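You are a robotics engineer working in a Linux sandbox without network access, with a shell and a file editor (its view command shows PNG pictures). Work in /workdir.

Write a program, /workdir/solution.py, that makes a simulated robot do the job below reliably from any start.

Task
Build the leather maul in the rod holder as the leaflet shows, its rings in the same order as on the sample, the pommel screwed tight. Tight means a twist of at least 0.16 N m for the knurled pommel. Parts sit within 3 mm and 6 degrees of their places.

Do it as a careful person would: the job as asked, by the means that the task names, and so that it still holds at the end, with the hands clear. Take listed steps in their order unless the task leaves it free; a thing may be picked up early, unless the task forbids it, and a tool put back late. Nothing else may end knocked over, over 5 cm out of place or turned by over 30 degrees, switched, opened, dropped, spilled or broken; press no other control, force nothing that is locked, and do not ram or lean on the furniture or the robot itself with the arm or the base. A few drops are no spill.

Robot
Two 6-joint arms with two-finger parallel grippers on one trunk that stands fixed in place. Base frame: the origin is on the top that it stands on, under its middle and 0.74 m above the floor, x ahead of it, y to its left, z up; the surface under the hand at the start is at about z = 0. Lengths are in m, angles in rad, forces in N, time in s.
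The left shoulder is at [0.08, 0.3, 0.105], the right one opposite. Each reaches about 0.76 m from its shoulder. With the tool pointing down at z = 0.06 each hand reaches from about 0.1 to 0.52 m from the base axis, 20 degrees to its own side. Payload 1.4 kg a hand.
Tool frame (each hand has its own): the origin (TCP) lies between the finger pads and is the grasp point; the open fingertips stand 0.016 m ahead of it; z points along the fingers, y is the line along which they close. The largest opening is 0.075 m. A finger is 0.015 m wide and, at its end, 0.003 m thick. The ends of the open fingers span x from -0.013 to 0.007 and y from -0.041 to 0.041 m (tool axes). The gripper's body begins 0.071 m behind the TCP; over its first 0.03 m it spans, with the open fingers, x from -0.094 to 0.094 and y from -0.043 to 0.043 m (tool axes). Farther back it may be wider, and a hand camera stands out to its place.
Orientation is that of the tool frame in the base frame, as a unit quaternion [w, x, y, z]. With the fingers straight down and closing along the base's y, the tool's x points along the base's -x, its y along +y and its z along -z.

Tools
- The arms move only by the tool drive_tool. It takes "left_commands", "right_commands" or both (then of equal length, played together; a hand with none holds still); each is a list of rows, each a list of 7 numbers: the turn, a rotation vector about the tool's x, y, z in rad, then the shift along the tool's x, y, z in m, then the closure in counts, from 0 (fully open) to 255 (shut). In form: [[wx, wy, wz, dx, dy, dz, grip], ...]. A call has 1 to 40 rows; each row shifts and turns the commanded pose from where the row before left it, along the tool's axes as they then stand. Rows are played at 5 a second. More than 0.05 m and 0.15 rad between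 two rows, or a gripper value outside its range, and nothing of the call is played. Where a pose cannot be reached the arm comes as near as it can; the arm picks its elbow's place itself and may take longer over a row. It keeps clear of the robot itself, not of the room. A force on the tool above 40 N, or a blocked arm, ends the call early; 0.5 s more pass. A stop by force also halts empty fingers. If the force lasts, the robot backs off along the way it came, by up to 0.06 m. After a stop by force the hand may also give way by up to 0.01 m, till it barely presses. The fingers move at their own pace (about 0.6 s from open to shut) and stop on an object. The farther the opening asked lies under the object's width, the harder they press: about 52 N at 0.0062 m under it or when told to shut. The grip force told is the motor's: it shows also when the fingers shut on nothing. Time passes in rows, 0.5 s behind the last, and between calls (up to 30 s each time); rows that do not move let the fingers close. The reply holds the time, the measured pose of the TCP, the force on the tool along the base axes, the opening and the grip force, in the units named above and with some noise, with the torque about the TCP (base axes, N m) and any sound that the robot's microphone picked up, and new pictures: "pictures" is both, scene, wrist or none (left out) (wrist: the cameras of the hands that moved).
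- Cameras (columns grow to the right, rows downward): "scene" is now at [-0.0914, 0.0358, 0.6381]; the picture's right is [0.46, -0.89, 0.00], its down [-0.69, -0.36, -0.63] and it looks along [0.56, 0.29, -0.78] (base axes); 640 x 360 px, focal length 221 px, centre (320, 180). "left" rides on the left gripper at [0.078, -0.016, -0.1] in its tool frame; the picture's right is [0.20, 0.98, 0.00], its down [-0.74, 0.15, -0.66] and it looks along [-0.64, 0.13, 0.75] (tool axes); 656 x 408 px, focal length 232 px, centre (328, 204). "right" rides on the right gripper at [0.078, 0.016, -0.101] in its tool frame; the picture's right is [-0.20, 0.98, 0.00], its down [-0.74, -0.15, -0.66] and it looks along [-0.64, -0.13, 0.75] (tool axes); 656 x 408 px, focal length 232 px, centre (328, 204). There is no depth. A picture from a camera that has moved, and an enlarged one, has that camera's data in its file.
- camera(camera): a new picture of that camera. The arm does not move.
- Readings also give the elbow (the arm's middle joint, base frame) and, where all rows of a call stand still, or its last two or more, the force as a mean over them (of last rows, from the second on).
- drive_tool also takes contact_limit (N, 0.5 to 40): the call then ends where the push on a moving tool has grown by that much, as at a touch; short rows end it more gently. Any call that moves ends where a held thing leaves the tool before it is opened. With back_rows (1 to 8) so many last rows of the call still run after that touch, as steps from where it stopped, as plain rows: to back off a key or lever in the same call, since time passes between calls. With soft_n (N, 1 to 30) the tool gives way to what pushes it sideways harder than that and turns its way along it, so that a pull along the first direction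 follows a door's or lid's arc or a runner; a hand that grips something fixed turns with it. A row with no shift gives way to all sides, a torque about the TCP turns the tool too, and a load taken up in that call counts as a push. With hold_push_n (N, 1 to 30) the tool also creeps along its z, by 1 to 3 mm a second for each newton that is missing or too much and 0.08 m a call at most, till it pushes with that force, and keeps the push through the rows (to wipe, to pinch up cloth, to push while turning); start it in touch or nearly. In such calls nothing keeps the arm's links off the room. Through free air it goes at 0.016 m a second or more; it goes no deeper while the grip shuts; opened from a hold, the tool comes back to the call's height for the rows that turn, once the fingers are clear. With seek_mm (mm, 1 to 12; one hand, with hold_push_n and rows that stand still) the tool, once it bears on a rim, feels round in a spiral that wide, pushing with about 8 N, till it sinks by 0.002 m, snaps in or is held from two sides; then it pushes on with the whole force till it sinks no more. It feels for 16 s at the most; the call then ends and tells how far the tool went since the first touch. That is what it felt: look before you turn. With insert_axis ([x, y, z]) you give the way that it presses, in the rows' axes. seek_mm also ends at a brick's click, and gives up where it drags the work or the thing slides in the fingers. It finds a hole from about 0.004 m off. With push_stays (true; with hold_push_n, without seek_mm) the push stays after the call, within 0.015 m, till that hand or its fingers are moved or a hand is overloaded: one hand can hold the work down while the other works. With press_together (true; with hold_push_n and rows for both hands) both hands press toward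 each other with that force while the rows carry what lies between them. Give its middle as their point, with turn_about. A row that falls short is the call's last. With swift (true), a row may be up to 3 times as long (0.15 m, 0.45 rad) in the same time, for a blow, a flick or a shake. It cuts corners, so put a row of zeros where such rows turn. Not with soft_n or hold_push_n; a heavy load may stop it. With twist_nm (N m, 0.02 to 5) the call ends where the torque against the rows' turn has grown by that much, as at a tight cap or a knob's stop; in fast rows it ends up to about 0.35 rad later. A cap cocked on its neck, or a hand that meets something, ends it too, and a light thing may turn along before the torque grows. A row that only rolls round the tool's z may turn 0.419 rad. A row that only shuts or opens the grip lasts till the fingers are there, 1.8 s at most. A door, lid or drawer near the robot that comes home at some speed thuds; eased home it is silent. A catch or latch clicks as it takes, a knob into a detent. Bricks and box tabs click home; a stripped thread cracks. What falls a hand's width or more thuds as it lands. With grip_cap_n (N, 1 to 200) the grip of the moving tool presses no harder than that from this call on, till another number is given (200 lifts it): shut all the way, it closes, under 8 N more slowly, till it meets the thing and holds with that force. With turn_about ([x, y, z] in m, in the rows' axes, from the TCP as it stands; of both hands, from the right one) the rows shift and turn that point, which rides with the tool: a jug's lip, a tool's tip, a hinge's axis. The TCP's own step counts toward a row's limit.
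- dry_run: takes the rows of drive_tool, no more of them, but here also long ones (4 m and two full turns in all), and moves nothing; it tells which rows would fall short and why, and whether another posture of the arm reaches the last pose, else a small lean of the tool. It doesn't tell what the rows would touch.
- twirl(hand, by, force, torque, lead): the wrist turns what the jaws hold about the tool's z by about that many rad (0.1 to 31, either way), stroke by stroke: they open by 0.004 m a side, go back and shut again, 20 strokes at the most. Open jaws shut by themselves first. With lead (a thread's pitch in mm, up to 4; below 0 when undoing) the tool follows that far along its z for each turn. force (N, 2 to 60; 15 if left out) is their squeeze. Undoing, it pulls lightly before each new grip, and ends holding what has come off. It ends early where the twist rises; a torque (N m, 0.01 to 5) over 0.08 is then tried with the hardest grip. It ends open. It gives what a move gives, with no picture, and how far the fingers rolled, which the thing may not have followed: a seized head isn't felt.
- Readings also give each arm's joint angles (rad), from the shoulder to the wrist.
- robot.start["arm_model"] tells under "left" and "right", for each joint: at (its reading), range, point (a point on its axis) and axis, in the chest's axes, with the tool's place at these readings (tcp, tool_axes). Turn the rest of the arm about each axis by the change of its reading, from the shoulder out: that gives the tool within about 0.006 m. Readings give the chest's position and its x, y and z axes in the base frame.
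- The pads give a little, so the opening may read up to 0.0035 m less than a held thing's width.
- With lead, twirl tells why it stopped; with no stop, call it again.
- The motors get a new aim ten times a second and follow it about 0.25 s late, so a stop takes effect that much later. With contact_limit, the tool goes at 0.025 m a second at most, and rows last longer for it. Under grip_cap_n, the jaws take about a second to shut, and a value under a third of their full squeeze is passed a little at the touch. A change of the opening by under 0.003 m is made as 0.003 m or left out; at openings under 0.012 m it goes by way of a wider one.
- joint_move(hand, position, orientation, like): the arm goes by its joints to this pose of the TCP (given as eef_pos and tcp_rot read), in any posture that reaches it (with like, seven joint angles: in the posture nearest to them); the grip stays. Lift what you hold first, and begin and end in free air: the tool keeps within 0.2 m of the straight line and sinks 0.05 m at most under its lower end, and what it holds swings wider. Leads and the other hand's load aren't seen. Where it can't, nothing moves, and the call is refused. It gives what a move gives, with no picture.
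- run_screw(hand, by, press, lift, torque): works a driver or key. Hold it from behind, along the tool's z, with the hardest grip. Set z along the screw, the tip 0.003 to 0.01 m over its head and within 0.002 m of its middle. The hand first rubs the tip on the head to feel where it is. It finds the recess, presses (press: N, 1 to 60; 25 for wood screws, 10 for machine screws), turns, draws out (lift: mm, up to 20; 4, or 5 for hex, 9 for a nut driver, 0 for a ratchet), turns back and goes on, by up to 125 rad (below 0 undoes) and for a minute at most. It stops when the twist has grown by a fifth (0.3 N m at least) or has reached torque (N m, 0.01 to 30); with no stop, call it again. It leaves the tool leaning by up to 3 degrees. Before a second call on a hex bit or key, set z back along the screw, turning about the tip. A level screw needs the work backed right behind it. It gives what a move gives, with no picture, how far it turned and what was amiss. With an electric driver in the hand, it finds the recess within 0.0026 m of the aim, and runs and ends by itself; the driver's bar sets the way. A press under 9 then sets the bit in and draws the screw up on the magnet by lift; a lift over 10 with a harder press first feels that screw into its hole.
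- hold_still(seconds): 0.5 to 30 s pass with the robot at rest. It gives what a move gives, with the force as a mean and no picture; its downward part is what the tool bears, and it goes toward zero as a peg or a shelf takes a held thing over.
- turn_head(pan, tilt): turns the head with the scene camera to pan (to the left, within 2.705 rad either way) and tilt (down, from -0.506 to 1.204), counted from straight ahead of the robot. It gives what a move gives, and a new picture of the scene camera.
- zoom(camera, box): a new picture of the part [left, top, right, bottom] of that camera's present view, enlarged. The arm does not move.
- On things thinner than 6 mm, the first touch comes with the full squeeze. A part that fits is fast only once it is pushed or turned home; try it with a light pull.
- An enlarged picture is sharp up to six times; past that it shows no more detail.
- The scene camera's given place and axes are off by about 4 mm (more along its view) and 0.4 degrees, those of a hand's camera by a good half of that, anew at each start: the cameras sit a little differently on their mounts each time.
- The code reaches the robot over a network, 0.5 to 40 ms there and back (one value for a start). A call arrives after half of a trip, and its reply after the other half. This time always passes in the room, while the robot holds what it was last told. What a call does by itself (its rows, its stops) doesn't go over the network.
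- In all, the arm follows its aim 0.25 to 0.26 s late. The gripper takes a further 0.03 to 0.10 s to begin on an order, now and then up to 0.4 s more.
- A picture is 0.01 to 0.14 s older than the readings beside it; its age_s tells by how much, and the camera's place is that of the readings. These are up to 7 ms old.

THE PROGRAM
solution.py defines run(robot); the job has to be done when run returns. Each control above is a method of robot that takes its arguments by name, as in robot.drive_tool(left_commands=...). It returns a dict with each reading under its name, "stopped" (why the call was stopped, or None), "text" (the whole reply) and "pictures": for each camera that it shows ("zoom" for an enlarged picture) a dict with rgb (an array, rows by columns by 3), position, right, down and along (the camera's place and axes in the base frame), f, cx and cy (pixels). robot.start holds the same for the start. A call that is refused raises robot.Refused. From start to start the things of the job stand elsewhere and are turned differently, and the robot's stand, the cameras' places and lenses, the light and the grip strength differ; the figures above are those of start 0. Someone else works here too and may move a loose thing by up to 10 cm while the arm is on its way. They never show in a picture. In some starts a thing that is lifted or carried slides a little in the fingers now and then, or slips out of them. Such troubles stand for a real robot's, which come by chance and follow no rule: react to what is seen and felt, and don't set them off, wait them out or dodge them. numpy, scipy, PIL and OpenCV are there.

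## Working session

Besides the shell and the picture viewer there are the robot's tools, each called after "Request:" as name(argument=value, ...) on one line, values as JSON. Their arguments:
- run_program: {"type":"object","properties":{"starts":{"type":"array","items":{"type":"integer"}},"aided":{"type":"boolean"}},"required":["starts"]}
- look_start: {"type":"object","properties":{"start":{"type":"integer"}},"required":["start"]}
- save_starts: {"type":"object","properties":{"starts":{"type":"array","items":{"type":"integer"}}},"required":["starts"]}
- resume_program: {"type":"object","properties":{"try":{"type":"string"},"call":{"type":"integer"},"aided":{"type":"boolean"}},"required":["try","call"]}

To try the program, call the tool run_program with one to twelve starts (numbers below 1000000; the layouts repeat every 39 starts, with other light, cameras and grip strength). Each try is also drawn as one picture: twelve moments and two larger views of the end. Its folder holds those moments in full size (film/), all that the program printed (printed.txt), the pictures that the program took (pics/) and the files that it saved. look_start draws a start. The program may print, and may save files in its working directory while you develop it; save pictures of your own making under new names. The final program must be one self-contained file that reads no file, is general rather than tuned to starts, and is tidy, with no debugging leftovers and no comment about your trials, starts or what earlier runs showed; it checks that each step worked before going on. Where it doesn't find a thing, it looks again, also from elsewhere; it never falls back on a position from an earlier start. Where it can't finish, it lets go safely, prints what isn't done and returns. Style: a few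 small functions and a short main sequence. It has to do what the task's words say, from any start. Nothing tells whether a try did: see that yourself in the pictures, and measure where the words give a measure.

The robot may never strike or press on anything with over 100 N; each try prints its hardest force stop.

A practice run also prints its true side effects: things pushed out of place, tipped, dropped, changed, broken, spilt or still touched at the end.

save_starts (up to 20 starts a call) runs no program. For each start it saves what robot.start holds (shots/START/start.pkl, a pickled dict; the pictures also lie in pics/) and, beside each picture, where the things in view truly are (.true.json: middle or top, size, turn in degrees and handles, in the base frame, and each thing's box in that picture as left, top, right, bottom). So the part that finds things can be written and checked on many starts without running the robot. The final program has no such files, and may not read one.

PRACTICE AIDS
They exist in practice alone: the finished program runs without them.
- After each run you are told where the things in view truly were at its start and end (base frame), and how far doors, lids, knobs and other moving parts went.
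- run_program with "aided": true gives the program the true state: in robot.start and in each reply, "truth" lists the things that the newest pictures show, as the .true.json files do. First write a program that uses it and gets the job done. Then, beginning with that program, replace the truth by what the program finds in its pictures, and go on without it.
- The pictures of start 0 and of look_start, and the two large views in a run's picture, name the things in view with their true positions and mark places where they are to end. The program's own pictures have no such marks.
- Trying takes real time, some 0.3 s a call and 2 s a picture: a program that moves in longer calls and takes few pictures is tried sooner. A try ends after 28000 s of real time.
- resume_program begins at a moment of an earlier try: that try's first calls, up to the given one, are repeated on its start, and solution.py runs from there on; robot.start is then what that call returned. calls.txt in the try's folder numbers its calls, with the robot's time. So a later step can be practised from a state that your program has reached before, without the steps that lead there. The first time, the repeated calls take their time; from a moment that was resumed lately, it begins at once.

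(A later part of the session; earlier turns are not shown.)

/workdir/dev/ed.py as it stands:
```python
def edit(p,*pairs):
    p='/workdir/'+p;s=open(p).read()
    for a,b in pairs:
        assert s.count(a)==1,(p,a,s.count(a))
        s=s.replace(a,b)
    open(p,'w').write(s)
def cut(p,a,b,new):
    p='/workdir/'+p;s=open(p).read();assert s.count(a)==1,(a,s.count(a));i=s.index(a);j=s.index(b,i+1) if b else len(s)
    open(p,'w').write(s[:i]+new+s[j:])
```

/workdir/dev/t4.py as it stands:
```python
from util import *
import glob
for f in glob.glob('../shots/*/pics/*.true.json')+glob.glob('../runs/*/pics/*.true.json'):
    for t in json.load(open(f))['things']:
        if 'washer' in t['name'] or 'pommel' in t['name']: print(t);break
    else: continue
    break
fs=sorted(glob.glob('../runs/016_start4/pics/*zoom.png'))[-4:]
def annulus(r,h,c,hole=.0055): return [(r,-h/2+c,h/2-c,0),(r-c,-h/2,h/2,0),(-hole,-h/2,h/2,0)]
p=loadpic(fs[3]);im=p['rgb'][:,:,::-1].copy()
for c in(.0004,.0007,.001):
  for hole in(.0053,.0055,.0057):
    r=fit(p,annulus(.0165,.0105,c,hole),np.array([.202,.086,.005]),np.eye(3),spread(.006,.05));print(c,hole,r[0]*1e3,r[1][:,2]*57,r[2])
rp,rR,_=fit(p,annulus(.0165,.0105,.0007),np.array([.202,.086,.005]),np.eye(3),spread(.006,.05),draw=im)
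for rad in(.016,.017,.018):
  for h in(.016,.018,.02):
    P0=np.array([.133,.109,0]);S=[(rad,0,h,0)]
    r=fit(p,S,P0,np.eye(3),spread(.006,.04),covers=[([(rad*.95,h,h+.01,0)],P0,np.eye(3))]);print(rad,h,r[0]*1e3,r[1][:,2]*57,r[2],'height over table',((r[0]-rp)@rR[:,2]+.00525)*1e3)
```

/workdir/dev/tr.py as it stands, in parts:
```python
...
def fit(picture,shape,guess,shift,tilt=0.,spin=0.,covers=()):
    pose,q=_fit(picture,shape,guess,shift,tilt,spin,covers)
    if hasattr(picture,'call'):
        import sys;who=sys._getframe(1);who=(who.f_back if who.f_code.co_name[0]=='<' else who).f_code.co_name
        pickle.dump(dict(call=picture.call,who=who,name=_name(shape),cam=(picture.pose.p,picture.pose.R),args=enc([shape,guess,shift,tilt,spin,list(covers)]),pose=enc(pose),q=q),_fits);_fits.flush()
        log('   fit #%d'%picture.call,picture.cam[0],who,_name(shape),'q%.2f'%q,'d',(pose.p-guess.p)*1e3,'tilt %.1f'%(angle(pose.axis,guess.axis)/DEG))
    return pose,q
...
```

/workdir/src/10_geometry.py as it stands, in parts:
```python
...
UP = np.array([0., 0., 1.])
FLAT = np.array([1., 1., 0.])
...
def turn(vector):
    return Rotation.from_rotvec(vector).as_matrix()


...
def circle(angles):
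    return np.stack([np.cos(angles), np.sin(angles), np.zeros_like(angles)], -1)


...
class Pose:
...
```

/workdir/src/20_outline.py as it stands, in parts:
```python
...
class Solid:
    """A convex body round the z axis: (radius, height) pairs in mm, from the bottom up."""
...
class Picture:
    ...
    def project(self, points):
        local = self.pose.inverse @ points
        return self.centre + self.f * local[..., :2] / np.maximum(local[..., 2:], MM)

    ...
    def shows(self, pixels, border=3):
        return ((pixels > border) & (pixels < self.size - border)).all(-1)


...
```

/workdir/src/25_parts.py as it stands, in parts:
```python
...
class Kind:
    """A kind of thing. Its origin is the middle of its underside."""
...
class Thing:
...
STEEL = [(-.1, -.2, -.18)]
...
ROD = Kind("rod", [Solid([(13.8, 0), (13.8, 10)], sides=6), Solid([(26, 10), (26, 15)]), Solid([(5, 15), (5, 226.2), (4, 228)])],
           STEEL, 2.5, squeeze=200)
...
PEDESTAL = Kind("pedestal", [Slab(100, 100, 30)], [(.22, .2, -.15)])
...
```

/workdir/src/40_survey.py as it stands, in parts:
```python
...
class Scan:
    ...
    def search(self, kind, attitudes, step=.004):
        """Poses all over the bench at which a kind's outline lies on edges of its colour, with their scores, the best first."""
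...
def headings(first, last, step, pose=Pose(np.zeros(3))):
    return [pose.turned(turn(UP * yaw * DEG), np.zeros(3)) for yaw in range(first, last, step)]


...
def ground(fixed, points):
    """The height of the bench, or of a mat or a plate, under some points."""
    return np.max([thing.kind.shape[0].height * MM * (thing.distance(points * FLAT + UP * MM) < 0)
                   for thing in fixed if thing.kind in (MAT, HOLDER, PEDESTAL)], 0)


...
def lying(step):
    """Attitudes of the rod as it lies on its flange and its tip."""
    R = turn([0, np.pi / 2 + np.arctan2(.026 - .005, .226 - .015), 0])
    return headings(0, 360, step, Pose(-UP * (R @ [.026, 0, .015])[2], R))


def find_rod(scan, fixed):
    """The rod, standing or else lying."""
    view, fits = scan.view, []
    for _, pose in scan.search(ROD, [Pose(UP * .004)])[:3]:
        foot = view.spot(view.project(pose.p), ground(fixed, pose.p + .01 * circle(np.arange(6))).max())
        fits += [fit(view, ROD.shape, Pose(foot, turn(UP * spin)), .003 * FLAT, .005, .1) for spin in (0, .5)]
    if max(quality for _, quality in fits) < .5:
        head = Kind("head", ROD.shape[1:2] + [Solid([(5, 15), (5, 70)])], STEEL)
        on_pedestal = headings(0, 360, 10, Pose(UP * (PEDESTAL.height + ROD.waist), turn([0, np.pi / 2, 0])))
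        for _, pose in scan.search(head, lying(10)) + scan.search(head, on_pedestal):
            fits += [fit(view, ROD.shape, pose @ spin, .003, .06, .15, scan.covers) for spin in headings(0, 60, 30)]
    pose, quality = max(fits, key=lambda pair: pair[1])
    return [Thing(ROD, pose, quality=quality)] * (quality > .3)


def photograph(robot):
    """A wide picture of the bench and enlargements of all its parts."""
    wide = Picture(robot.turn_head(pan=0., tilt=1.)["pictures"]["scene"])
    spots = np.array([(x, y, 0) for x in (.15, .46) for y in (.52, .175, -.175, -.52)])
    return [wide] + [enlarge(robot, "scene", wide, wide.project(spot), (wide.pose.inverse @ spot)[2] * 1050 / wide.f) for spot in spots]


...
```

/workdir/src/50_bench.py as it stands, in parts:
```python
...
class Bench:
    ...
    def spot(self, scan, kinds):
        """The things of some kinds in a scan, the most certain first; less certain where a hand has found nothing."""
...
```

```bash
cd /workdir/dev && python - <<'E'
from ed import *
cut('src/40_survey.py','def find_rod','def photograph','''def lying_rods(scan, fixed):
    """Matches for the rod as it lies on the bench or across the pedestal."""
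    head = Kind("head", ROD.shape[1:2] + [Solid([(5, 15), (5, 70)])], STEEL)
    across = headings(0, 360, 10, Pose(UP * (PEDESTAL.height + ROD.waist), turn([0, np.pi / 2, 0])))
    for attitudes in (lying(10), across):
        guesses = [pose for _, pose in scan.search(head, attitudes) if scan.view.shows(scan.view.project(pose.p), 30)]
        for guess, spin in itertools.product(guesses, headings(0, 60, 30)):
            pose, quality = fit(scan.view, ROD.shape, guess @ spin, .003, .06, .15, scan.covers)
            if attitudes is not across:
                yield pose, quality
            elif ground(fixed, pose @ (UP * ROD.height * .4)) == PEDESTAL.height:
                yield pose, quality + .05


def find_rod(scan, fixed):
    """The rod, standing or else lying."""
    view, fits = scan.view, []
    for _, pose in scan.search(ROD, [Pose(UP * .004)])[:3]:
        foot = view.spot(view.project(pose.p), ground(fixed, pose.p + .01 * circle(np.arange(6))).max())
        fits += [fit(view, ROD.shape, spin + foot, .003 * FLAT, .005, .1) for spin in headings(0, 60, 30)]
    if max(quality for _, quality in fits) < .5:
        fits += lying_rods(scan, fixed)
    pose, quality = max(fits, key=lambda pair: pair[1])
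    return [Thing(ROD, pose, quality=quality)] * (quality > .3)


''')
E
python /tmp/t4.py
```

```text
[0.46 0.54 0.03] [0.98 0.2  0.01] 0.5871229191752648
-0.0157 h52 lean116 toollean 30 head -16 sample 0
-0.0163 h60 lean116 toollean 30 head -16 sample 0
-0.0196 h68 lean116 toollean 30 head -16 sample 0
-0.0217 h52 lean116 toollean 51 head 67 sample 0
-0.0239 h52 lean116 toollean 26 head 11 sample 2
-0.0242 h52 lean116 toollean 77 head 75 pedestal 0
-0.0265 h60 lean116 toollean 51 head 67 sample 2
-0.0272 h52 lean116 toollean 30 head 39 sample 0
-0.0272 h52 lean116 toollean 63 head 72 sample 0
-0.0276 h52 lean116 toollean 39 head 57 sample 2
-0.0288 h60 lean116 toollean 77 head 75 leaflet 0
-0.0291 h98 lean116 toollean 51 head 67 sample 0
0
[('r', 64, 62), ('r', 56, 62), ('r', 63, 68), ('r', 72, 62), ('r', 55, 68), ('r', 71, 68), ('l', 64, 62), ('l', 72, 62), ('l', 56, 62)]
```

```bash
cd /workdir && wc -l src/*.py && cat src/80_screw.py
```

```text
   92 src/10_geometry.py
  265 src/20_outline.py
   92 src/25_parts.py
  268 src/30_arm.py
  257 src/40_survey.py
  194 src/50_bench.py
  134 src/55_plan.py
  146 src/60_pick.py
  172 src/70_fit.py
   82 src/80_screw.py
  101 src/90_main.py
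 1803 total


# ---------------------------------------------------------------- screwing the pommel down

TWIST = .25
MOST_STROKES = 70


def longest_stroke(bench):
    """The arm and the hold that can turn the pommel farthest, and the tool's poses at the start, middle and end of that turn."""
    options, pommel = [], bench.built[-1]
    for arm, lean in itertools.product(bench.arms, (50, 60, 70)):
        R = pointing(0, lean * DEG)
        hold = Thing(POMMEL, Pose(UP * .012 - R @ [0, 0, .008], R).inverse)
        things = [thing for thing in bench.obstacles(arm, parked=True) if thing not in (pommel, bench.built[0])]
        poses = [pose for _, pose in bench.reaches(arm, pommel.pose, hold, (0, .015), things, 5)]
        poses.sort(key=lambda pose: -np.arctan2(pose.axis[1], pose.axis[0]))
        breaks = [k for k in range(1, len(poses)) if angle(poses[k].axis, poses[k - 1].axis) > 6 * DEG]
        for run in np.split(np.array(poses), breaks):
            options += [(len(run) - lean / 5 + 2 * bench.whim(), arm, hold, run)] * (len(run) > 6)
    if not options:
        raise Trouble("the pommel cannot be turned")
    _, arm, hold, run = max(options, key=lambda option: option[0])
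    return arm, hold, list(run[[1, len(run) // 2, -2]])


class Strokes:
    """Clockwise strokes of one hand round the pommel's axis."""

    def __init__(self, bench):
        self.bench, self.gap, self.stack = bench, .006, stack(bench.built[:-1], bench.built[-1].pose)
        self.arm, self.hold, self.poses = longest_stroke(bench)

    def look(self, pose, doubt, zoom=3):
        """Measures the gap to the washer, and gives the tool's pose close to another that is centred on the pommel."""
        arm, guess = self.arm, pose @ self.hold.pose
        picture = arm.look(guess.p, zoom)
        pommel = certain(fit(picture, POMMEL.shape, guess, doubt, covers=[arm.fingers()]), "pommel on the rod")
        covers, shift = [arm.fingers(), (POMMEL.shape, pommel)], leeway(guess.axis, max(doubt / 2, .003), .0005)
        top = certain(fit(picture, self.stack, pommel + guess.axis * -self.gap, shift, 5 * doubt, covers=covers), "washer under the pommel")
        self.gap = (top.inverse @ pommel.p)[2]
        return mate(self.hold, pose, Pose(pommel.p, top.R))

    def approach(self):
        """Lowers the open fingers round the pommel at the stroke's end, and measures the stroke on the way to its start."""
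        arm, end = self.arm, self.poses[-1]
        arm.opening = WIDEST
        self.bench.travel(arm, arm.solve(end + UP * HOVER))
        error = self.look(end, .011, 1.8) @ end.inverse
        for k in (2, 1, 0):
            pose = error @ self.poses[k]
            arm.refuge = pose + UP * HOVER
            arm.glide([pose])
            pose = self.look(pose, .004)
            error, self.poses[k] = pose @ self.poses[k].inverse, pose

    def turn(self):
        """Grips, turns, lets go and goes back. Tells whether the pommel resisted."""
        arm, resisted = self.arm, False
        arm.nudge(self.poses[0], self.hold.middle, slack(1.5, 2, .03), 2)
        arm.jaws(0, grip_cap_n=POMMEL.squeeze)
        check_grip(arm, POMMEL)
        try:
            arm.glide(self.poses[1:], twist_nm=TWIST)
        except Stopped as stop:
            resisted = "torque" in str(stop)
        arm.jaws(gape(POMMEL))
        arm.glide(self.poses[:1], .0135)
        shift = self.look(self.poses[0], .002).p - self.poses[0].p
        self.poses = [pose + shift for pose in self.poses]
        return resisted


def tighten(bench):
    """Turns the pommel down until it sits on the washer and has resisted twice running."""
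    strokes, resisted = Strokes(bench), 0
    strokes.approach()
    for _ in range(MOST_STROKES):
        resisted = (resisted + 1) * strokes.turn()
        if resisted >= 2 and strokes.gap < .0015:
            return
    raise Trouble("the pommel does not come tight")
```

```bash
cd /workdir && cat src/90_main.py src/70_fit.py
```

```text
# ---------------------------------------------------------------- the job

MOST_SETBACKS = 25


def sequence(bench):
    """The parts in the order in which they go on: kind and leather."""
    rings = [(RING, name) for name in bench.order]
    return [(ROD, None)] + [(DISC, None)] * DISC.count + [(COLLAR, None), *rings, (WASHER, None), (POMMEL, None)]


def find(bench, kind, name):
    """The loose parts of a kind and a leather; if none is known, the hands look for one."""
    for _ in itertools.chain([None], bench.look_around(kind)):
        parts = [part for part in bench.loose if part.kind is kind and (name is None or leather(part.colour) == name)]
        if parts:
            return parts
    raise Trouble(f"no {kind.name} of the right kind is in sight")


def back_off(arm):
    """Draws a hand clear of its work; it opens unless it carries something."""
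    if arm.held and arm.width < .002:
        arm.held = None
    if not arm.held and not arm.opening:
        arm.jaws(max(arm.width + .02, .05))
    arm.bear(arm.q)
    refuge, arm.refuge = arm.refuge, None
    if refuge:
        arm.glide([refuge], .012)


def add_part(bench, kind, name):
    """Fetches the next part and puts it in its place."""
    arm = fetch(bench, find(bench, kind, name), serving(bench, kind))
    place = seat_rod if kind is ROD else thread
    try:
        place(bench, arm)
    except Trouble:
        back_off(arm)
        if not arm.held:
            raise
        bench.setbacks += 1
        place(bench, arm)
    if not landed(bench, kind):
        bench.park()
        if not landed(bench, kind):
            raise Trouble(f"the {kind.name} is not in its place")
    bench.add(kind)


def clear_hands(bench):
    for arm in bench.arms:
        back_off(arm)
        if arm.held:
            put_down(bench, arm)
    bench.park()


def take_stock(bench):
    """Empties the hands and sees how far the maul is and where the parts are."""
    clear_hands(bench)
    bench.built = [part for part in bench.built if part.kind is not POMMEL]
    if bench.order:
        kind, _ = sequence(bench)[len(bench.built)]
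        if landed(bench, kind):
            bench.add(kind)
    if len(bench.built) < len(sequence(bench)):
        bench.survey()


def build(bench):
    take_stock(bench)
    for arm in bench.arms:
        if not arm.offsets.any():
            with suppress(Trouble):
                bench.calibrate(arm)
    for kind, name in sequence(bench)[len(bench.built):]:
        add_part(bench, kind, name)
    tighten(bench)
    clear_hands(bench)


def run(robot):
    bench, troubles = Bench(robot), (Trouble, robot.Refused)
    for arm in bench.arms:
        with suppress(*troubles):
            rise(arm)
    for _ in range(MOST_SETBACKS):
        try:
            build(bench)
            print("The maul is built and its pommel is tight.")
            return
        except troubles as trouble:
            print(f"Setback: {trouble}.")
            bench.setbacks += 1
    with suppress(*troubles):
        clear_hands(bench)
    print(f"Not done: {len(bench.built)} of {sum(kind.count for kind in PARTS)} parts are in place, and the pommel is not tight.")


# ---------------------------------------------------------------- putting the maul together

def stack(parts, origin):
    """The top of a stack of parts as plain cylinders, measured from an origin."""
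    return [Solid([(part.kind.radius / MM, ((part.pose.p - origin.p)[2] + z) / MM) for z in (0, part.kind.height)]) for part in parts[-4:]]


class Aim:
    """The mouth at which a held part has to enter, as the hand sees it."""

    def __init__(self, bench, arm, mouth, step):
        options = [(cost + confusion(bench, (pose @ arm.mount).p) + bench.whim(), pose) for cost, pose in stations(bench, arm, arm.held, step)]
        if not options:
            raise Trouble(f"the {arm.held.kind.name} cannot be brought to its place in this grip")
        self.bench, self.arm, self.mouth, self.station = bench, arm, mouth, min(options, key=lambda option: option[0])[1]

    def pose(self, height):
        """The tool's pose with the part so high over the mouth."""
        return mate(self.arm.held, self.station, self.mouth + self.mouth.axis * height)

    def enter(self):
        """Centres the part over the mouth and lowers it in."""
        arm = self.arm
        for _ in range(4):
            for doubt in (.002, .001, .001, .001, .001):
                miss = self.look(doubt)
                if norm(miss * FLAT) < self.play and miss[2] < .005:
                    break
                arm.nudge(self.pose(.003), arm.held.pose.p, slack(.4, 1, spin=self.twist))
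            arm.refuge = self.pose(.04)
            arm.nudge(self.pose(-.003), arm.held.pose.p, slack(.4, 1, .05), 1)
            depth = self.push()
            if depth > .0035:
                return
            arm.glide([arm.pose + UP * (.008 + depth)], .006)
        raise Trouble(f"the {arm.held.kind.name} does not go in")


class SocketAim(Aim):
    """The rod's hexagon and the holder's socket."""
    play, twist = .0006, .012

    def __init__(self, bench, arm):
        inspect(arm)
        super().__init__(bench, arm, bench.holder.pose + UP * HOLDER.height, 60)

    def pose(self, height):
        poses = [self.mouth @ (spin + UP * height) @ self.arm.held.pose.inverse for spin in headings(0, 360, 60)]
        return min(poses, key=lambda pose: angle(pose.axis, self.station.axis))

    def look(self, doubt, zoom=2):
        """Measures anew, and gives the rod's foot from the mouth; without doubt, the mouth stays as it was seen."""
        arm, holder = self.arm, self.mouth @ Pose(-UP * HOLDER.height)
        picture = arm.look(arm.pose @ arm.held.pose.p, zoom)
        rod = see_held(arm, picture, .004, [(HOLDER.shape[1:], holder)])
        if doubt:
            holder = certain(fit(picture, HOLDER.shape + SOCKET, holder, doubt, 6 * doubt, 6 * doubt, [(ROD.shape, rod)]), HOLDER.name, .4)
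            self.mouth = holder @ Pose(UP * HOLDER.height)
        return self.mouth.inverse @ rod.p

    def approach(self):
        """Carries the rod to just over the socket, by way of a place from which the whole holder is in sight."""
        arm, back = self.arm, -unit(self.station.axis * FLAT) * .025
        self.bench.travel(arm, arm.solve(self.pose(.044)))
        inspect(arm)
        arm.refuge = self.pose(.044)
        arm.glide([self.pose(.026) + back])
        self.look(.01, 1.4)
        arm.glide([self.pose(.012) + back])
        self.look(.003, 1.7)
        arm.glide([self.pose(.008)], .008)

    def push(self):
        """Pushes on, a little harder if the hexagon sticks, and gives how deep it is."""
        for height in (-.007, -.01):
            self.arm.glide([self.pose(height)], .004)
            depth = -self.look(0)[2]
            if not .0015 < depth < .005:
                break
        return depth


class TipAim(Aim):
    """A part and the rod's tip; their distance from the hand is checked from the side by the other hand."""
    play, twist = .0007, .1

    def __init__(self, bench, arm):
        tip, self.watcher = tip_of(bench), bench.other(arm)
        super().__init__(bench, arm, bench.sightings.get((arm, "own"), tip), 15)
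        self.side, self.stack = bench.sightings.get((self.watcher, "side"), tip), stack(bench.built[1:], tip)

    def look(self, doubt, first=False):
        """Measures anew, and gives the held part's place from the tip."""
        arm = self.arm
        picture = arm.look((arm.pose @ arm.held.pose.p + self.mouth.p) / 2 - UP * .015 * first, 1.8 if first else 3.5)
        part = see_held(arm, picture, .005 if first else .002)
        covers = [(arm.held.kind.shape, part), arm.fingers()] + [(self.stack, self.mouth)] * (not first)
        tip = certain(fit(picture, TIP + self.stack * first, self.mouth, doubt, 6 * doubt, covers=covers), "rod's tip")
        self.mouth = part @ self.from_side(part, tip, unit(tip.p - picture.pose.p), first)
        self.bench.sightings.update({(arm, "own"): self.mouth, (self.watcher, "side"): self.side})
        return self.mouth.inverse @ part.p

    def from_side(self, part, tip, ray, first):
        """The tip's pose from the part, with what the own camera cannot tell along its ray taken from the side."""
        kind, fingers = self.arm.held.kind, [Placed(self.arm.fingers()[0][0], self.arm.held.pose.inverse)]
        side = Pose(self.side.p, align(tip.axis, self.side.axis) @ tip.R)
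        guess, ray = side @ tip.inverse @ part, side.R @ tip.R.T @ ray
        sight = side.p - self.watcher.pose @ self.watcher.mount.p
        picture = self.watcher.look((side.p + guess.p) / 2, min(norm(sight) * (9 if first else 21), 6))
        if first:
            seen = fit(picture, kind.shape + fingers, guess, .014, .05, .05)
        else:
            seen = fit(picture, kind.shape, guess, leeway(sight, .003, .0015), (0, .03), covers=[(fingers, guess)])
        seen = certain(seen, f"{kind.name} from the side", .25)
        side += seen.p - guess.p
        shift = np.transpose([ray * .0025, unit(np.cross(UP, sight)) * .0005, UP * .0015]) * (1 + first)
        covers = [(kind.shape + fingers, seen)] + [(self.stack, side)] * (not first)
        self.side = certain(fit(picture, TIP + self.stack * first, side, shift, .015 * (1 + first), covers=covers), "rod's tip from the side", .3)
        return seen.inverse @ self.side

    def approach(self):
        """Carries the part to just over the tip."""
        self.bench.travel(self.arm, self.arm.solve(self.pose(.04)))
        self.bench.travel(self.watcher, watch_posture(self.bench, self.watcher))
        self.look(.011, True)
        self.arm.refuge = self.pose(.04)
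        self.arm.glide([self.pose(.03), self.pose(.012)])

    def push(self):
        """Pushes on, and gives how deep the tip is in the part. A pommel that has gone on must not be lifted again."""
        arm = self.arm
        arm.glide([self.pose(-.009)], .004)
        if arm.held.kind is not POMMEL:
            see_held(arm, arm.look(arm.pose @ arm.held.middle, 3.5), .002)
        part = self.mouth.inverse @ arm.pose @ arm.held.pose
        return -part.p[2] if arm.held.kind is POMMEL or norm(part.p * FLAT) < .004 and part.axis[2] > .97 else 0


def seat_rod(bench, arm):
    """Stands the rod with its hexagon in the holder's socket."""
    aim = SocketAim(bench, arm)
    aim.approach()
    aim.enter()
    arm.glide([aim.pose(SEAT - HOLDER.height)], .004)
    arm.refuge = None
    release(arm)


def thread(bench, arm):
    """Puts a part on the rod and lets it slide home."""
    aim = TipAim(bench, arm)
    aim.approach()
    aim.enter()
    arm.glide([aim.pose(0) + UP * -plunge(bench)], .01)
    arm.jaws(gape(arm.held.kind))
    arm.held = None
    arm.bear(arm.q)
    arm.glide([arm.refuge], .02)


def landed(bench, kind):
    """Whether the head's camera sees the next part in its place."""
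    place, rod = next_seat(bench), [(ROD.shape, bench.built[0].pose)] if bench.built else []
    if kind is POMMEL:
        place, rod = place + UP * .008, []
    picture = enlarge(bench.robot, "scene", bench.wide, bench.wide.project(place @ (UP * kind.height / 2)), 2.5 if kind is ROD else 6)
    arms = [([arm.balls(arm.q) for arm in bench.arms], Pose(np.zeros(3)))]
    shift = np.transpose([UP * .008, unit(np.cross(UP, place.p - picture.pose.p)) * .002, np.zeros(3)])
    pose, quality = fit(picture, ROD.shape[1:] if kind is ROD else kind.shape, place, shift, covers=rod + arms)
    return quality > .42 and norm(pose.p - place.p) < (.012 if kind is POMMEL else .005)
```

```bash
cd /workdir && cat src/10_geometry.py src/20_outline.py src/25_parts.py
```

```text
"""Builds the leather maul: rod, discs, collar, rings in the sample's order, washer, pommel."""
import itertools
from contextlib import suppress
from dataclasses import dataclass, field
from functools import cache, cached_property

import cv2
import numpy as np
from scipy import ndimage
from scipy.linalg import block_diag
from scipy.spatial import distance
from scipy.spatial.transform import Rotation

UP = np.array([0., 0., 1.])
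FLAT = np.array([1., 1., 0.])
DEG = np.pi / 180
MM = 1e-3


class Trouble(Exception):
    """A step did not work."""


class Stopped(Trouble):
    """A move was cut short."""


# ---------------------------------------------------------------- geometry

def norm(v):
    return np.linalg.norm(v, axis=-1)


def unit(v):
    return v / np.maximum(norm(v), 1e-12)[..., None]


def turn(vector):
    return Rotation.from_rotvec(vector).as_matrix()


def turn_vector(matrix):
    return Rotation.from_matrix(matrix).as_rotvec()


def angle(a, b):
    return np.arctan2(norm(np.cross(a, b)), a @ b)


def align(a, b):
    """The smallest turn that takes direction a to direction b."""
    return turn(unit(np.cross(a, b)) * angle(a, b))


def circle(angles):
    return np.stack([np.cos(angles), np.sin(angles), np.zeros_like(angles)], -1)


def leeway(direction, along, across):
    """Freedom to shift by so much along a direction, and so much across it."""
    return across * np.eye(3) + (along - across) * np.outer(unit(direction), unit(direction))


def pointing(heading, lean):
    """Tool axes with level jaws and the fingers leaning from straight down toward a heading."""
    return turn(UP * heading) @ turn([0, np.pi - lean, 0])


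@dataclass
class Pose:
    p: np.ndarray
    R: np.ndarray = field(default_factory=lambda: np.eye(3))

    def __matmul__(self, other):
        if isinstance(other, Pose):
            return Pose(self @ other.p, self.R @ other.R)
        return self.p + np.asarray(other) @ self.R.T

    def __add__(self, shift):
        return Pose(self.p + shift, self.R)

    @property
    def inverse(self):
        return Pose(-self.p @ self.R, self.R.T)

    @property
    def axis(self):
        return self.R[:, 2]

    def turned(self, R, about):
        return Pose(about + R @ (self.p - about), R @ self.R)


# ---------------------------------------------------------------- shapes and their outlines in a picture

@dataclass
class Solid:
    """A convex body round the z axis: (radius, height) pairs in mm, from the bottom up."""
    profile: list
    sides: int = 0
    bore: float = 0.

    def __post_init__(self):
        self.r, self.z = np.array(self.profile, float).T * MM

    def hides(self, points, eye):
        """Which points lie behind it, all in its own frame."""
        ray = eye - points
        behind = np.zeros(len(points), bool)
        inner = np.cos(np.pi / self.sides) if self.sides else 1
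        for r, low, high in zip((self.r[1:] + self.r[:-1]) / 2 * inner, self.z, self.z[1:]):
            enter, leave = np.clip(np.sort([(z - points[:, 2]) / ray[:, 2] for z in (low, high)], 0), 1e-3, 1)
            nearest = np.clip(-(points * ray * FLAT).sum(1) / norm(ray * FLAT) ** 2, enter, leave)
            behind |= (enter < leave) & (norm((points + nearest[:, None] * ray) * FLAT) < r - .1 * MM)
        return behind

    def distance(self, points):
        out, up = norm(points * FLAT) - self.r.max(), np.maximum(self.z[0] - points[..., 2], points[..., 2] - self.z[-1])
        return np.hypot(out.clip(0), up.clip(0)) + np.maximum(out, up).clip(None, 0)

    def corners(self):
        return (self.r[:, None, None] * self.rim(24)[0] + self.z[:, None, None] * UP).reshape(-1, 3)

    def rim(self, count):
        """Points round a rim of radius one, and the outward directions there."""
        out = circle((np.arange(count) + .5) * 2 * np.pi / count)
        if not self.sides:
            return out, out
        face = circle((np.arange(count) * self.sides // count + .5) * 2 * np.pi / self.sides)
        return out * np.cos(np.pi / self.sides) / (out * face).sum(1)[:, None], face

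    def edges(self, eye):
        """Points on the edges that can be seen from the eye, and the edges' directions."""
        count = 6 * round(65 * self.r.max() ** .5)
        normals = np.vstack([[0, -1], unit(np.c_[np.diff(self.z), -np.diff(self.r)]), [0, 1]])
        rim, out = self.rim(count)
        along, found = np.cross(UP, out), []
        for k, (r, z) in enumerate(zip(self.r, self.z)):
            points = r * rim + z * UP
            below, above = (((eye - points) * (n[0] * out + n[1] * UP)).sum(1) > 0 for n in normals[k:k + 2])
            seen = below | above if normals[k] @ normals[k + 1] < .91 else below ^ above
            found.append((points[seen], along[seen]))
        for z, facing in ((self.z[0], eye[2] < self.z[0]), (self.z[-1], eye[2] > self.z[-1])):
            if self.bore and facing:
                found.append(((self.bore * MM * rim + z * UP)[::2], along[::2]))
        for k, n in enumerate(normals[1:-1]):
            for side in self.flanks(eye, k, n):
                ends = self.r[k:k + 2, None] * side + self.z[k:k + 2, None] * UP
                number = min(int(norm(ends[1] - ends[0]) / self.r.max() * count / 8), count)
                points = np.linspace(*ends, number + 2)[1:-1]
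                found.append((points, np.tile(unit(ends[1] - ends[0]), (number, 1))))
        return [np.vstack(column) for column in zip(*found)]

    def flanks(self, eye, k, normal):
        """Directions from the axis to the upright edges of the k-th band."""
        if self.sides:
            corners = np.arange(self.sides) * 2 * np.pi / self.sides
            front = circle(corners + np.pi / self.sides) @ eye > self.r[k] * np.cos(np.pi / self.sides)
            return circle(corners[front | np.roll(front, 1)])
        cosine = (self.r[k] - normal[1] * (eye[2] - self.z[k]) / normal[0]) / norm(eye * FLAT)
        return circle(np.arctan2(eye[1], eye[0]) + np.arccos(cosine) * np.array([-1, 1])) if abs(cosine) < 1 else []


@dataclass
class Slab:
    """A box, in mm, known by the outline of its top."""
    length: float
    width: float
    height: float

    def hides(self, points, eye):
        top = UP * self.height * MM
        crossing = points + (eye - points) * (top - points)[:, 2:] / (eye - points)[:, 2:]
        return (points[:, 2] < top[2] - MM) & (self.distance(crossing) < 1e-6)

    def distance(self, points):
        out = abs(points - UP * self.height / 2 * MM) - np.array([self.length, self.width, self.height]) / 2 * MM
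        return norm(out.clip(0)) + out.max(-1).clip(None, 0)

    def corners(self):
        top = np.array([[1, 1, 2], [-1, 1, 2], [-1, -1, 2], [1, -1, 2]]) * [self.length, self.width, self.height] / 2 * MM
        return np.vstack([top, top * FLAT])

    def edges(self, eye, count=30):
        starts = self.corners()[:4]
        ends = np.roll(starts, 1, 0)
        return np.linspace(starts, ends, count + 2)[1:-1].reshape(-1, 3), np.tile(unit(ends - starts), (count, 1))


@dataclass
class Placed:
    """A solid at some pose, as a piece of a larger shape."""
    solid: Solid
    pose: Pose

    def hides(self, points, eye):
        return self.solid.hides(self.pose.inverse @ points, self.pose.inverse @ eye)

    def edges(self, eye):
        points, along = self.solid.edges(self.pose.inverse @ eye)
        return self.pose @ points, along @ self.pose.R.T


def annulus(radius, height, bore):
    return [Solid([(radius - 1, 0), (radius, 1), (radius, height - 1), (radius - 1, height)], bore=bore)]


class Picture:
    def __init__(self, data):
        self.rgb, self.f, self.centre = data["rgb"], data["f"], np.array([data["cx"], data["cy"]])
        self.pose = Pose(np.array(data["position"]), np.array([data["right"], data["down"], data["along"]]).T)
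        self.size, self.grains = np.array(self.rgb.shape[1::-1]), {}

    @cached_property
    def lab(self):
        return cv2.cvtColor(self.rgb.astype("f4") / 255, cv2.COLOR_RGB2Lab)

    @cached_property
    def smooth(self):
        return cv2.GaussianBlur(self.lab, (0, 0), 1)

    def grain(self, blur):
        """The doubled direction of the edge through each pixel, as a complex number that shrinks for faint edges."""
        if blur not in self.grains:
            image = cv2.GaussianBlur(self.lab, (0, 0), blur)
            right, down = (cv2.Sobel(image, -1, k, 1 - k, scale=blur / 8) for k in (1, 0))
            self.grains[blur] = ((down - 1j * right) ** 2).sum(2) / ((right ** 2 + down ** 2).sum(2) + 1.5)
        return self.grains[blur]

    def project(self, points):
        local = self.pose.inverse @ points
        return self.centre + self.f * local[..., :2] / np.maximum(local[..., 2:], MM)

    def ray(self, pixel):
        return unit(self.pose.R @ np.r_[pixel - self.centre, self.f])

    def spot(self, pixel, height):
        ray = self.ray(pixel)
        return self.pose.p + ray * (height - self.pose.p[2]) / ray[2]

    def shows(self, pixels, border=3):
        return ((pixels > border) & (pixels < self.size - border)).all(-1)


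def sample(image, pixels):
    flat = (pixels.reshape(-1, 2) - .5).astype("f4")
    rows = np.vstack([flat, np.zeros((-len(flat) % 512, 2), "f4")]).reshape(-1, 512, 2)
    values = cv2.remap(image, rows, None, cv2.INTER_LINEAR, borderMode=cv2.BORDER_REPLICATE)
    return values.reshape(rows.size // 2, -1)[:len(flat)].reshape(pixels.shape[:-1] + image.shape[2:])


def hidden(points, eye, shape, pose):
    return np.any([np.zeros(len(points))] + [solid.hides(pose.inverse @ points, pose.inverse @ eye) for solid in shape], 0)


def outline(picture, shape, pose, covers, border=3):
    """A shape's visible edge points in its own frame, and the edges' directions in the picture."""
    eye, found = pose.inverse @ picture.pose.p, []
    for solid in shape:
        points, along = solid.edges(eye)
        free = ~np.any([other.hides(points, eye) & (other is not solid) for other in shape], 0)
        found.append((points[free], along[free]))
    points, along = (np.vstack(column) for column in zip(*found))
    pixels = picture.project(pose @ points)
    keep = picture.shows(pixels, border)
    for cover in covers:
        keep &= ~hidden(pose @ points, picture.pose.p, *cover)
    return points[keep], unit(picture.project(pose @ (points + .1 * MM * along)) - pixels)[keep]


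def nearest_edges(image, pixels, along, reach):
    """How far across each outline point the nearest clear edge lies, and how clear it is."""
    steps = np.arange(-reach - 1.5, reach + 1.6, .5)
    lines = pixels[:, None] + steps[:, None] * (along[:, ::-1] * [1, -1])[:, None]
    values = sum(sample(image, lines + k * along[:, None]) for k in (-2, 0, 2)) / 3
    slope = norm(values[:, 4:] - values[:, :-4])
    left, middle, right = slope[:, :-2], slope[:, 1:-1], slope[:, 2:]
    peaks = middle * ((middle >= left) & (middle > right))
    best = np.arange(len(pixels)), (peaks * np.exp(-.5 * (steps[3:-3] / reach) ** 2)).argmax(1)
    shift = .25 * (left - right)[best] / np.minimum((left + right - 2 * middle)[best], -1e-6)
    return steps[3:-3][best[1]] + np.clip(shift, -.5, .5), peaks[best] ** 2 / (peaks[best] ** 2 + 9)


class Match:
    """A shape's outline in a picture, at poses that are given as steps of a spread from a guess."""

    def __init__(self, picture, shape, guess, spread, covers):
        self.picture, self.shape, self.guess, self.spread, self.covers = picture, shape, guess, spread, covers

    def pose(self, x):
        return Pose(self.guess.p + (x @ self.spread)[:3], turn((x @ self.spread)[3:]) @ turn(turn_vector(self.guess.R)))

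    def outline(self, x):
        return outline(self.picture, self.shape, self.pose(x), self.covers)

    def pixels(self, points, xs):
        moves = xs @ self.spread
        return self.picture.project(self.guess.p + moves[:, None, :3] + points @ self.guess.R.T @ turn(-moves[:, 3:]))

    def slopes(self, points, along, x):
        """How far each step of the spread moves the outline across itself."""
        at = self.pixels(points, np.vstack([x, x + np.eye(len(x)) * 1e-3]))
        return ((at[1:] - at[0]) * along[:, ::-1] * [1, -1]).sum(2) / 1e-3

    def search(self):
        """A few rough matches: many guesses are improved side by side, on an ever sharper picture."""
        random, count = np.random.default_rng(0), len(self.spread)
        xs, best = 1.3 * random.normal(size=(1500, count)), np.zeros(count)
        for share in (1, 1, .7, .5, .35, .25, .15, .1):
            points, along = self.outline(best)
            if len(points) < 12:
                return []
            blur = np.clip(round(share * np.median(norm(self.slopes(points, along, best).T)) / 8), 1, 4)
            at = self.pixels(points, xs)
            agreement = sample(self.picture.grain(blur)[..., None].view("f4"), at) * ((along @ [[1], [1j]]) ** 2).view(float)
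            scores = (agreement.sum(2) * self.picture.shows(at)).mean(1) - .006 * (xs ** 2).sum(1)
            kept = np.argsort(-scores)[:24] if len(xs) > 1000 else scores.reshape(-1, 24).argmax(0) * 24 + np.arange(24)
            kept = xs[kept[np.argsort(-scores[kept])]]
            pulls = kept[random.integers(12, size=(2, 15, 24))]
            moves = (pulls[0] - pulls[1] + share * .3 * random.normal(size=(15, 24, count))) * random.random((15, 24, 1))
            xs, best = np.vstack([kept, *(kept + moves)]), kept[0]
        at = self.pixels(points, kept)
        return [x for k, x in enumerate(kept) if all(norm(at[k] - other).max() > 6 for other in at[:k])][:3]

    def refine(self, x):
        """The match that a rough one leads to, and the share of the outline that meets edges there."""
        for reach in (6, 4, 3, 2, 2):
            points, along = self.outline(x)
            if len(points) < 12:
                return x, 0.
            offset, clear = nearest_edges(self.picture.smooth, self.pixels(points, x[None])[0], along, reach)
            jacobian, step = self.slopes(points, along, x), np.zeros_like(x)
            for _ in range(6):
                miss = offset - step @ jacobian
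                weighted = jacobian * clear / (1 + (3 * miss / reach) ** 2)
                step = np.linalg.solve(weighted @ jacobian.T + np.eye(len(x)), weighted @ offset - x)
            x = x + step
        return x, float((clear / (1 + (miss / 1.2) ** 4)).mean())


def fit(picture, shape, guess, shift, tilt=0., spin=0., covers=()):
    """The pose near the guess at which the shape's outline meets the picture's edges, and the share that does."""
    spread = block_diag(shift * np.eye(3) if np.ndim(shift) < 2 else shift, guess.R * [*np.broadcast_to(tilt, 2), spin])
    match = Match(picture, shape, guess, spread[:, spread.any(0)].T, covers)
    found = [match.refine(x) for x in match.search()] or [(np.zeros(len(match.spread)), 0.)]
    x, quality = max(found, key=lambda pair: pair[1] - .005 * pair[0] @ pair[0])
    return match.pose(x), quality


def certain(found, name, least=.35):
    """The pose of a match, if it is good enough."""
    pose, quality = found
    if quality < least:
        raise Trouble(f"the {name} cannot be made out")
    return pose



# ---------------------------------------------------------------- the things of the job

def unlike(colours, tint):
    """How far colours lie from a tint, allowing for a white sheen on it."""
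    off, sheen = colours - np.float32(tint), np.float32([-.1, -.2, 0]) - np.float32(tint)
    return norm(off - (off @ sheen / (sheen @ sheen)).clip(0, .35)[..., None] * sheen)


@dataclass(eq=False)
class Kind:
    """A kind of thing. Its origin is the middle of its underside."""
    name: str
    shape: list
    tints: list = ()
    weight: float = 0.
    count: int = 1
    squeeze: float = 20.

    def __post_init__(self):
        corners = np.vstack([solid.corners() for solid in self.shape])
        self.radius, self.height = norm(corners * FLAT).max(), corners[:, 2].max()
        self.waist = norm(self.shape[-1].corners() * FLAT).max()

    def off_colour(self, colours):
        return np.min([unlike(colours, tint) for tint in self.tints], 0)


@dataclass(eq=False)
class Thing:
    kind: Kind
    pose: Pose
    colour: object = None
    quality: float = 1.

    @property
    def middle(self):
        return self.pose @ (UP * self.kind.height / 2)

    @property
    def corners(self):
        return self.pose @ np.vstack([solid.corners() for solid in self.kind.shape])

    def distance(self, points):
        local = self.pose.inverse @ points
        return np.min([solid.distance(local) for solid in self.kind.shape], 0)


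STEEL = [(-.1, -.2, -.18)]
BRASS = [(.15, .75, -.17), (.15, .6, -.24), (.08, .5, -.03)]
LEATHERS = {"black": (-.11, -.25, -.34), "red": (.85, -.18, -.36), "brown": (.25, .08, -.26), "tan": (.11, .18, -.04)}
DOME = [(15, 0), (18, 3.2), (18, 17.5), (14.6, 23.5), (13.5, 24.5), (7, 27), (.5, 28.3)]
ROD = Kind("rod", [Solid([(13.8, 0), (13.8, 10)], sides=6), Solid([(26, 10), (26, 15)]), Solid([(5, 15), (5, 226.2), (4, 228)])],
           STEEL, 2.5, squeeze=200)
DISC = Kind("rawhide disc", annulus(28, 16, 5.5), [(-.03, .01, .02)], .5, 5)
COLLAR = Kind("brass collar", annulus(21, 9, 5.5), BRASS, 1.)
RING = Kind("leather ring", annulus(16.5, 10.5, 5.5), list(LEATHERS.values()), .1, 10)
WASHER = Kind("steel washer", annulus(15, 3, 5.5), STEEL, .15)
POMMEL = Kind("pommel", [Solid(DOME)], BRASS, 1.5)
PARTS = [ROD, DISC, COLLAR, RING, WASHER, POMMEL]
STAND = Kind("wooden stand", annulus(23, 12, 15), [(.16, .18, -.12)])
HOLDER = Kind("rod holder", [Slab(120, 120, 18), Solid([(34, 18), (34, 32)])])
MAT = Kind("mat", [Slab(220, 260, 9)])
LEAFLET = Kind("leaflet", [Slab(304, 425, 0)])
SAMPLE = Kind("sample", [Solid([(28, 35), (28, 115)]), Solid([(21, 115), (21, 124)]), Solid([(16.5, 124), (16.5, 229)]),
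                         Solid([(r, z + 232) for r, z in DOME])])
PEDESTAL = Kind("pedestal", [Slab(100, 100, 30)], [(.22, .2, -.15)])
MOUNTS = [Thing(Kind("post's foot", [Solid([(55, 0), (55, 70)])]), Pose(np.zeros(3))),
          Thing(Kind("camera post", [Solid([(32, 0), (32, 450)])]), Pose(np.zeros(3), turn([0, -.29, 0]))),
          *(Thing(Kind("base plate", [Slab(74, 214, 5)]), Pose(np.array([.06, y, 0]))) for y in (-.3, .3))]
SOCKET = [Solid([(14.3, 31.9), (14.3, 32)], sides=6)]
FINGER = np.array([[7, 5.3, -4], [5, 3.2, 16], [5, 0, 16], [-3.5, 0, 16], [-18.1, 0, 0]]) * MM
TIP = [Solid([(5, -50), (5, -18.4)]), Solid([(4.98, -18.4), (4.98, -1.85), (4, 0)])]


@dataclass
class Fingers:
    """Both fingers in the tool's frame."""
    width: float
    middle: float = 0.

    def edges(self, eye):
        """The outlines of their ends; from the side, of the nearer one alone."""
        sides = [side for side in (-1, 1) if side * (eye[1] - self.middle) > -self.width / 2]
        corners = np.array([(FINGER + [0, self.width / 2, 0]) * [1, side, 1] + [0, self.middle, 0] for side in sides])
        starts, ends = corners[:, :-1].reshape(-1, 3), corners[:, 1:].reshape(-1, 3)
        return np.linspace(starts, ends, 10)[1:-1].reshape(-1, 3), np.tile(unit(ends - starts), (8, 1))

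    def hides(self, points, eye):
        x, y, z = (points + unit(eye - points) * np.arange(0, .05, .002)[:, None, None]).T
        back, out = .0165 - z, abs(y - self.middle) - self.width / 2
        return ((back > 0) & (x < .0055 + .1 * back) & (x > -.004 - back) & (out > -.0007) & (out < .004 + .25 * back)).any(1)
```

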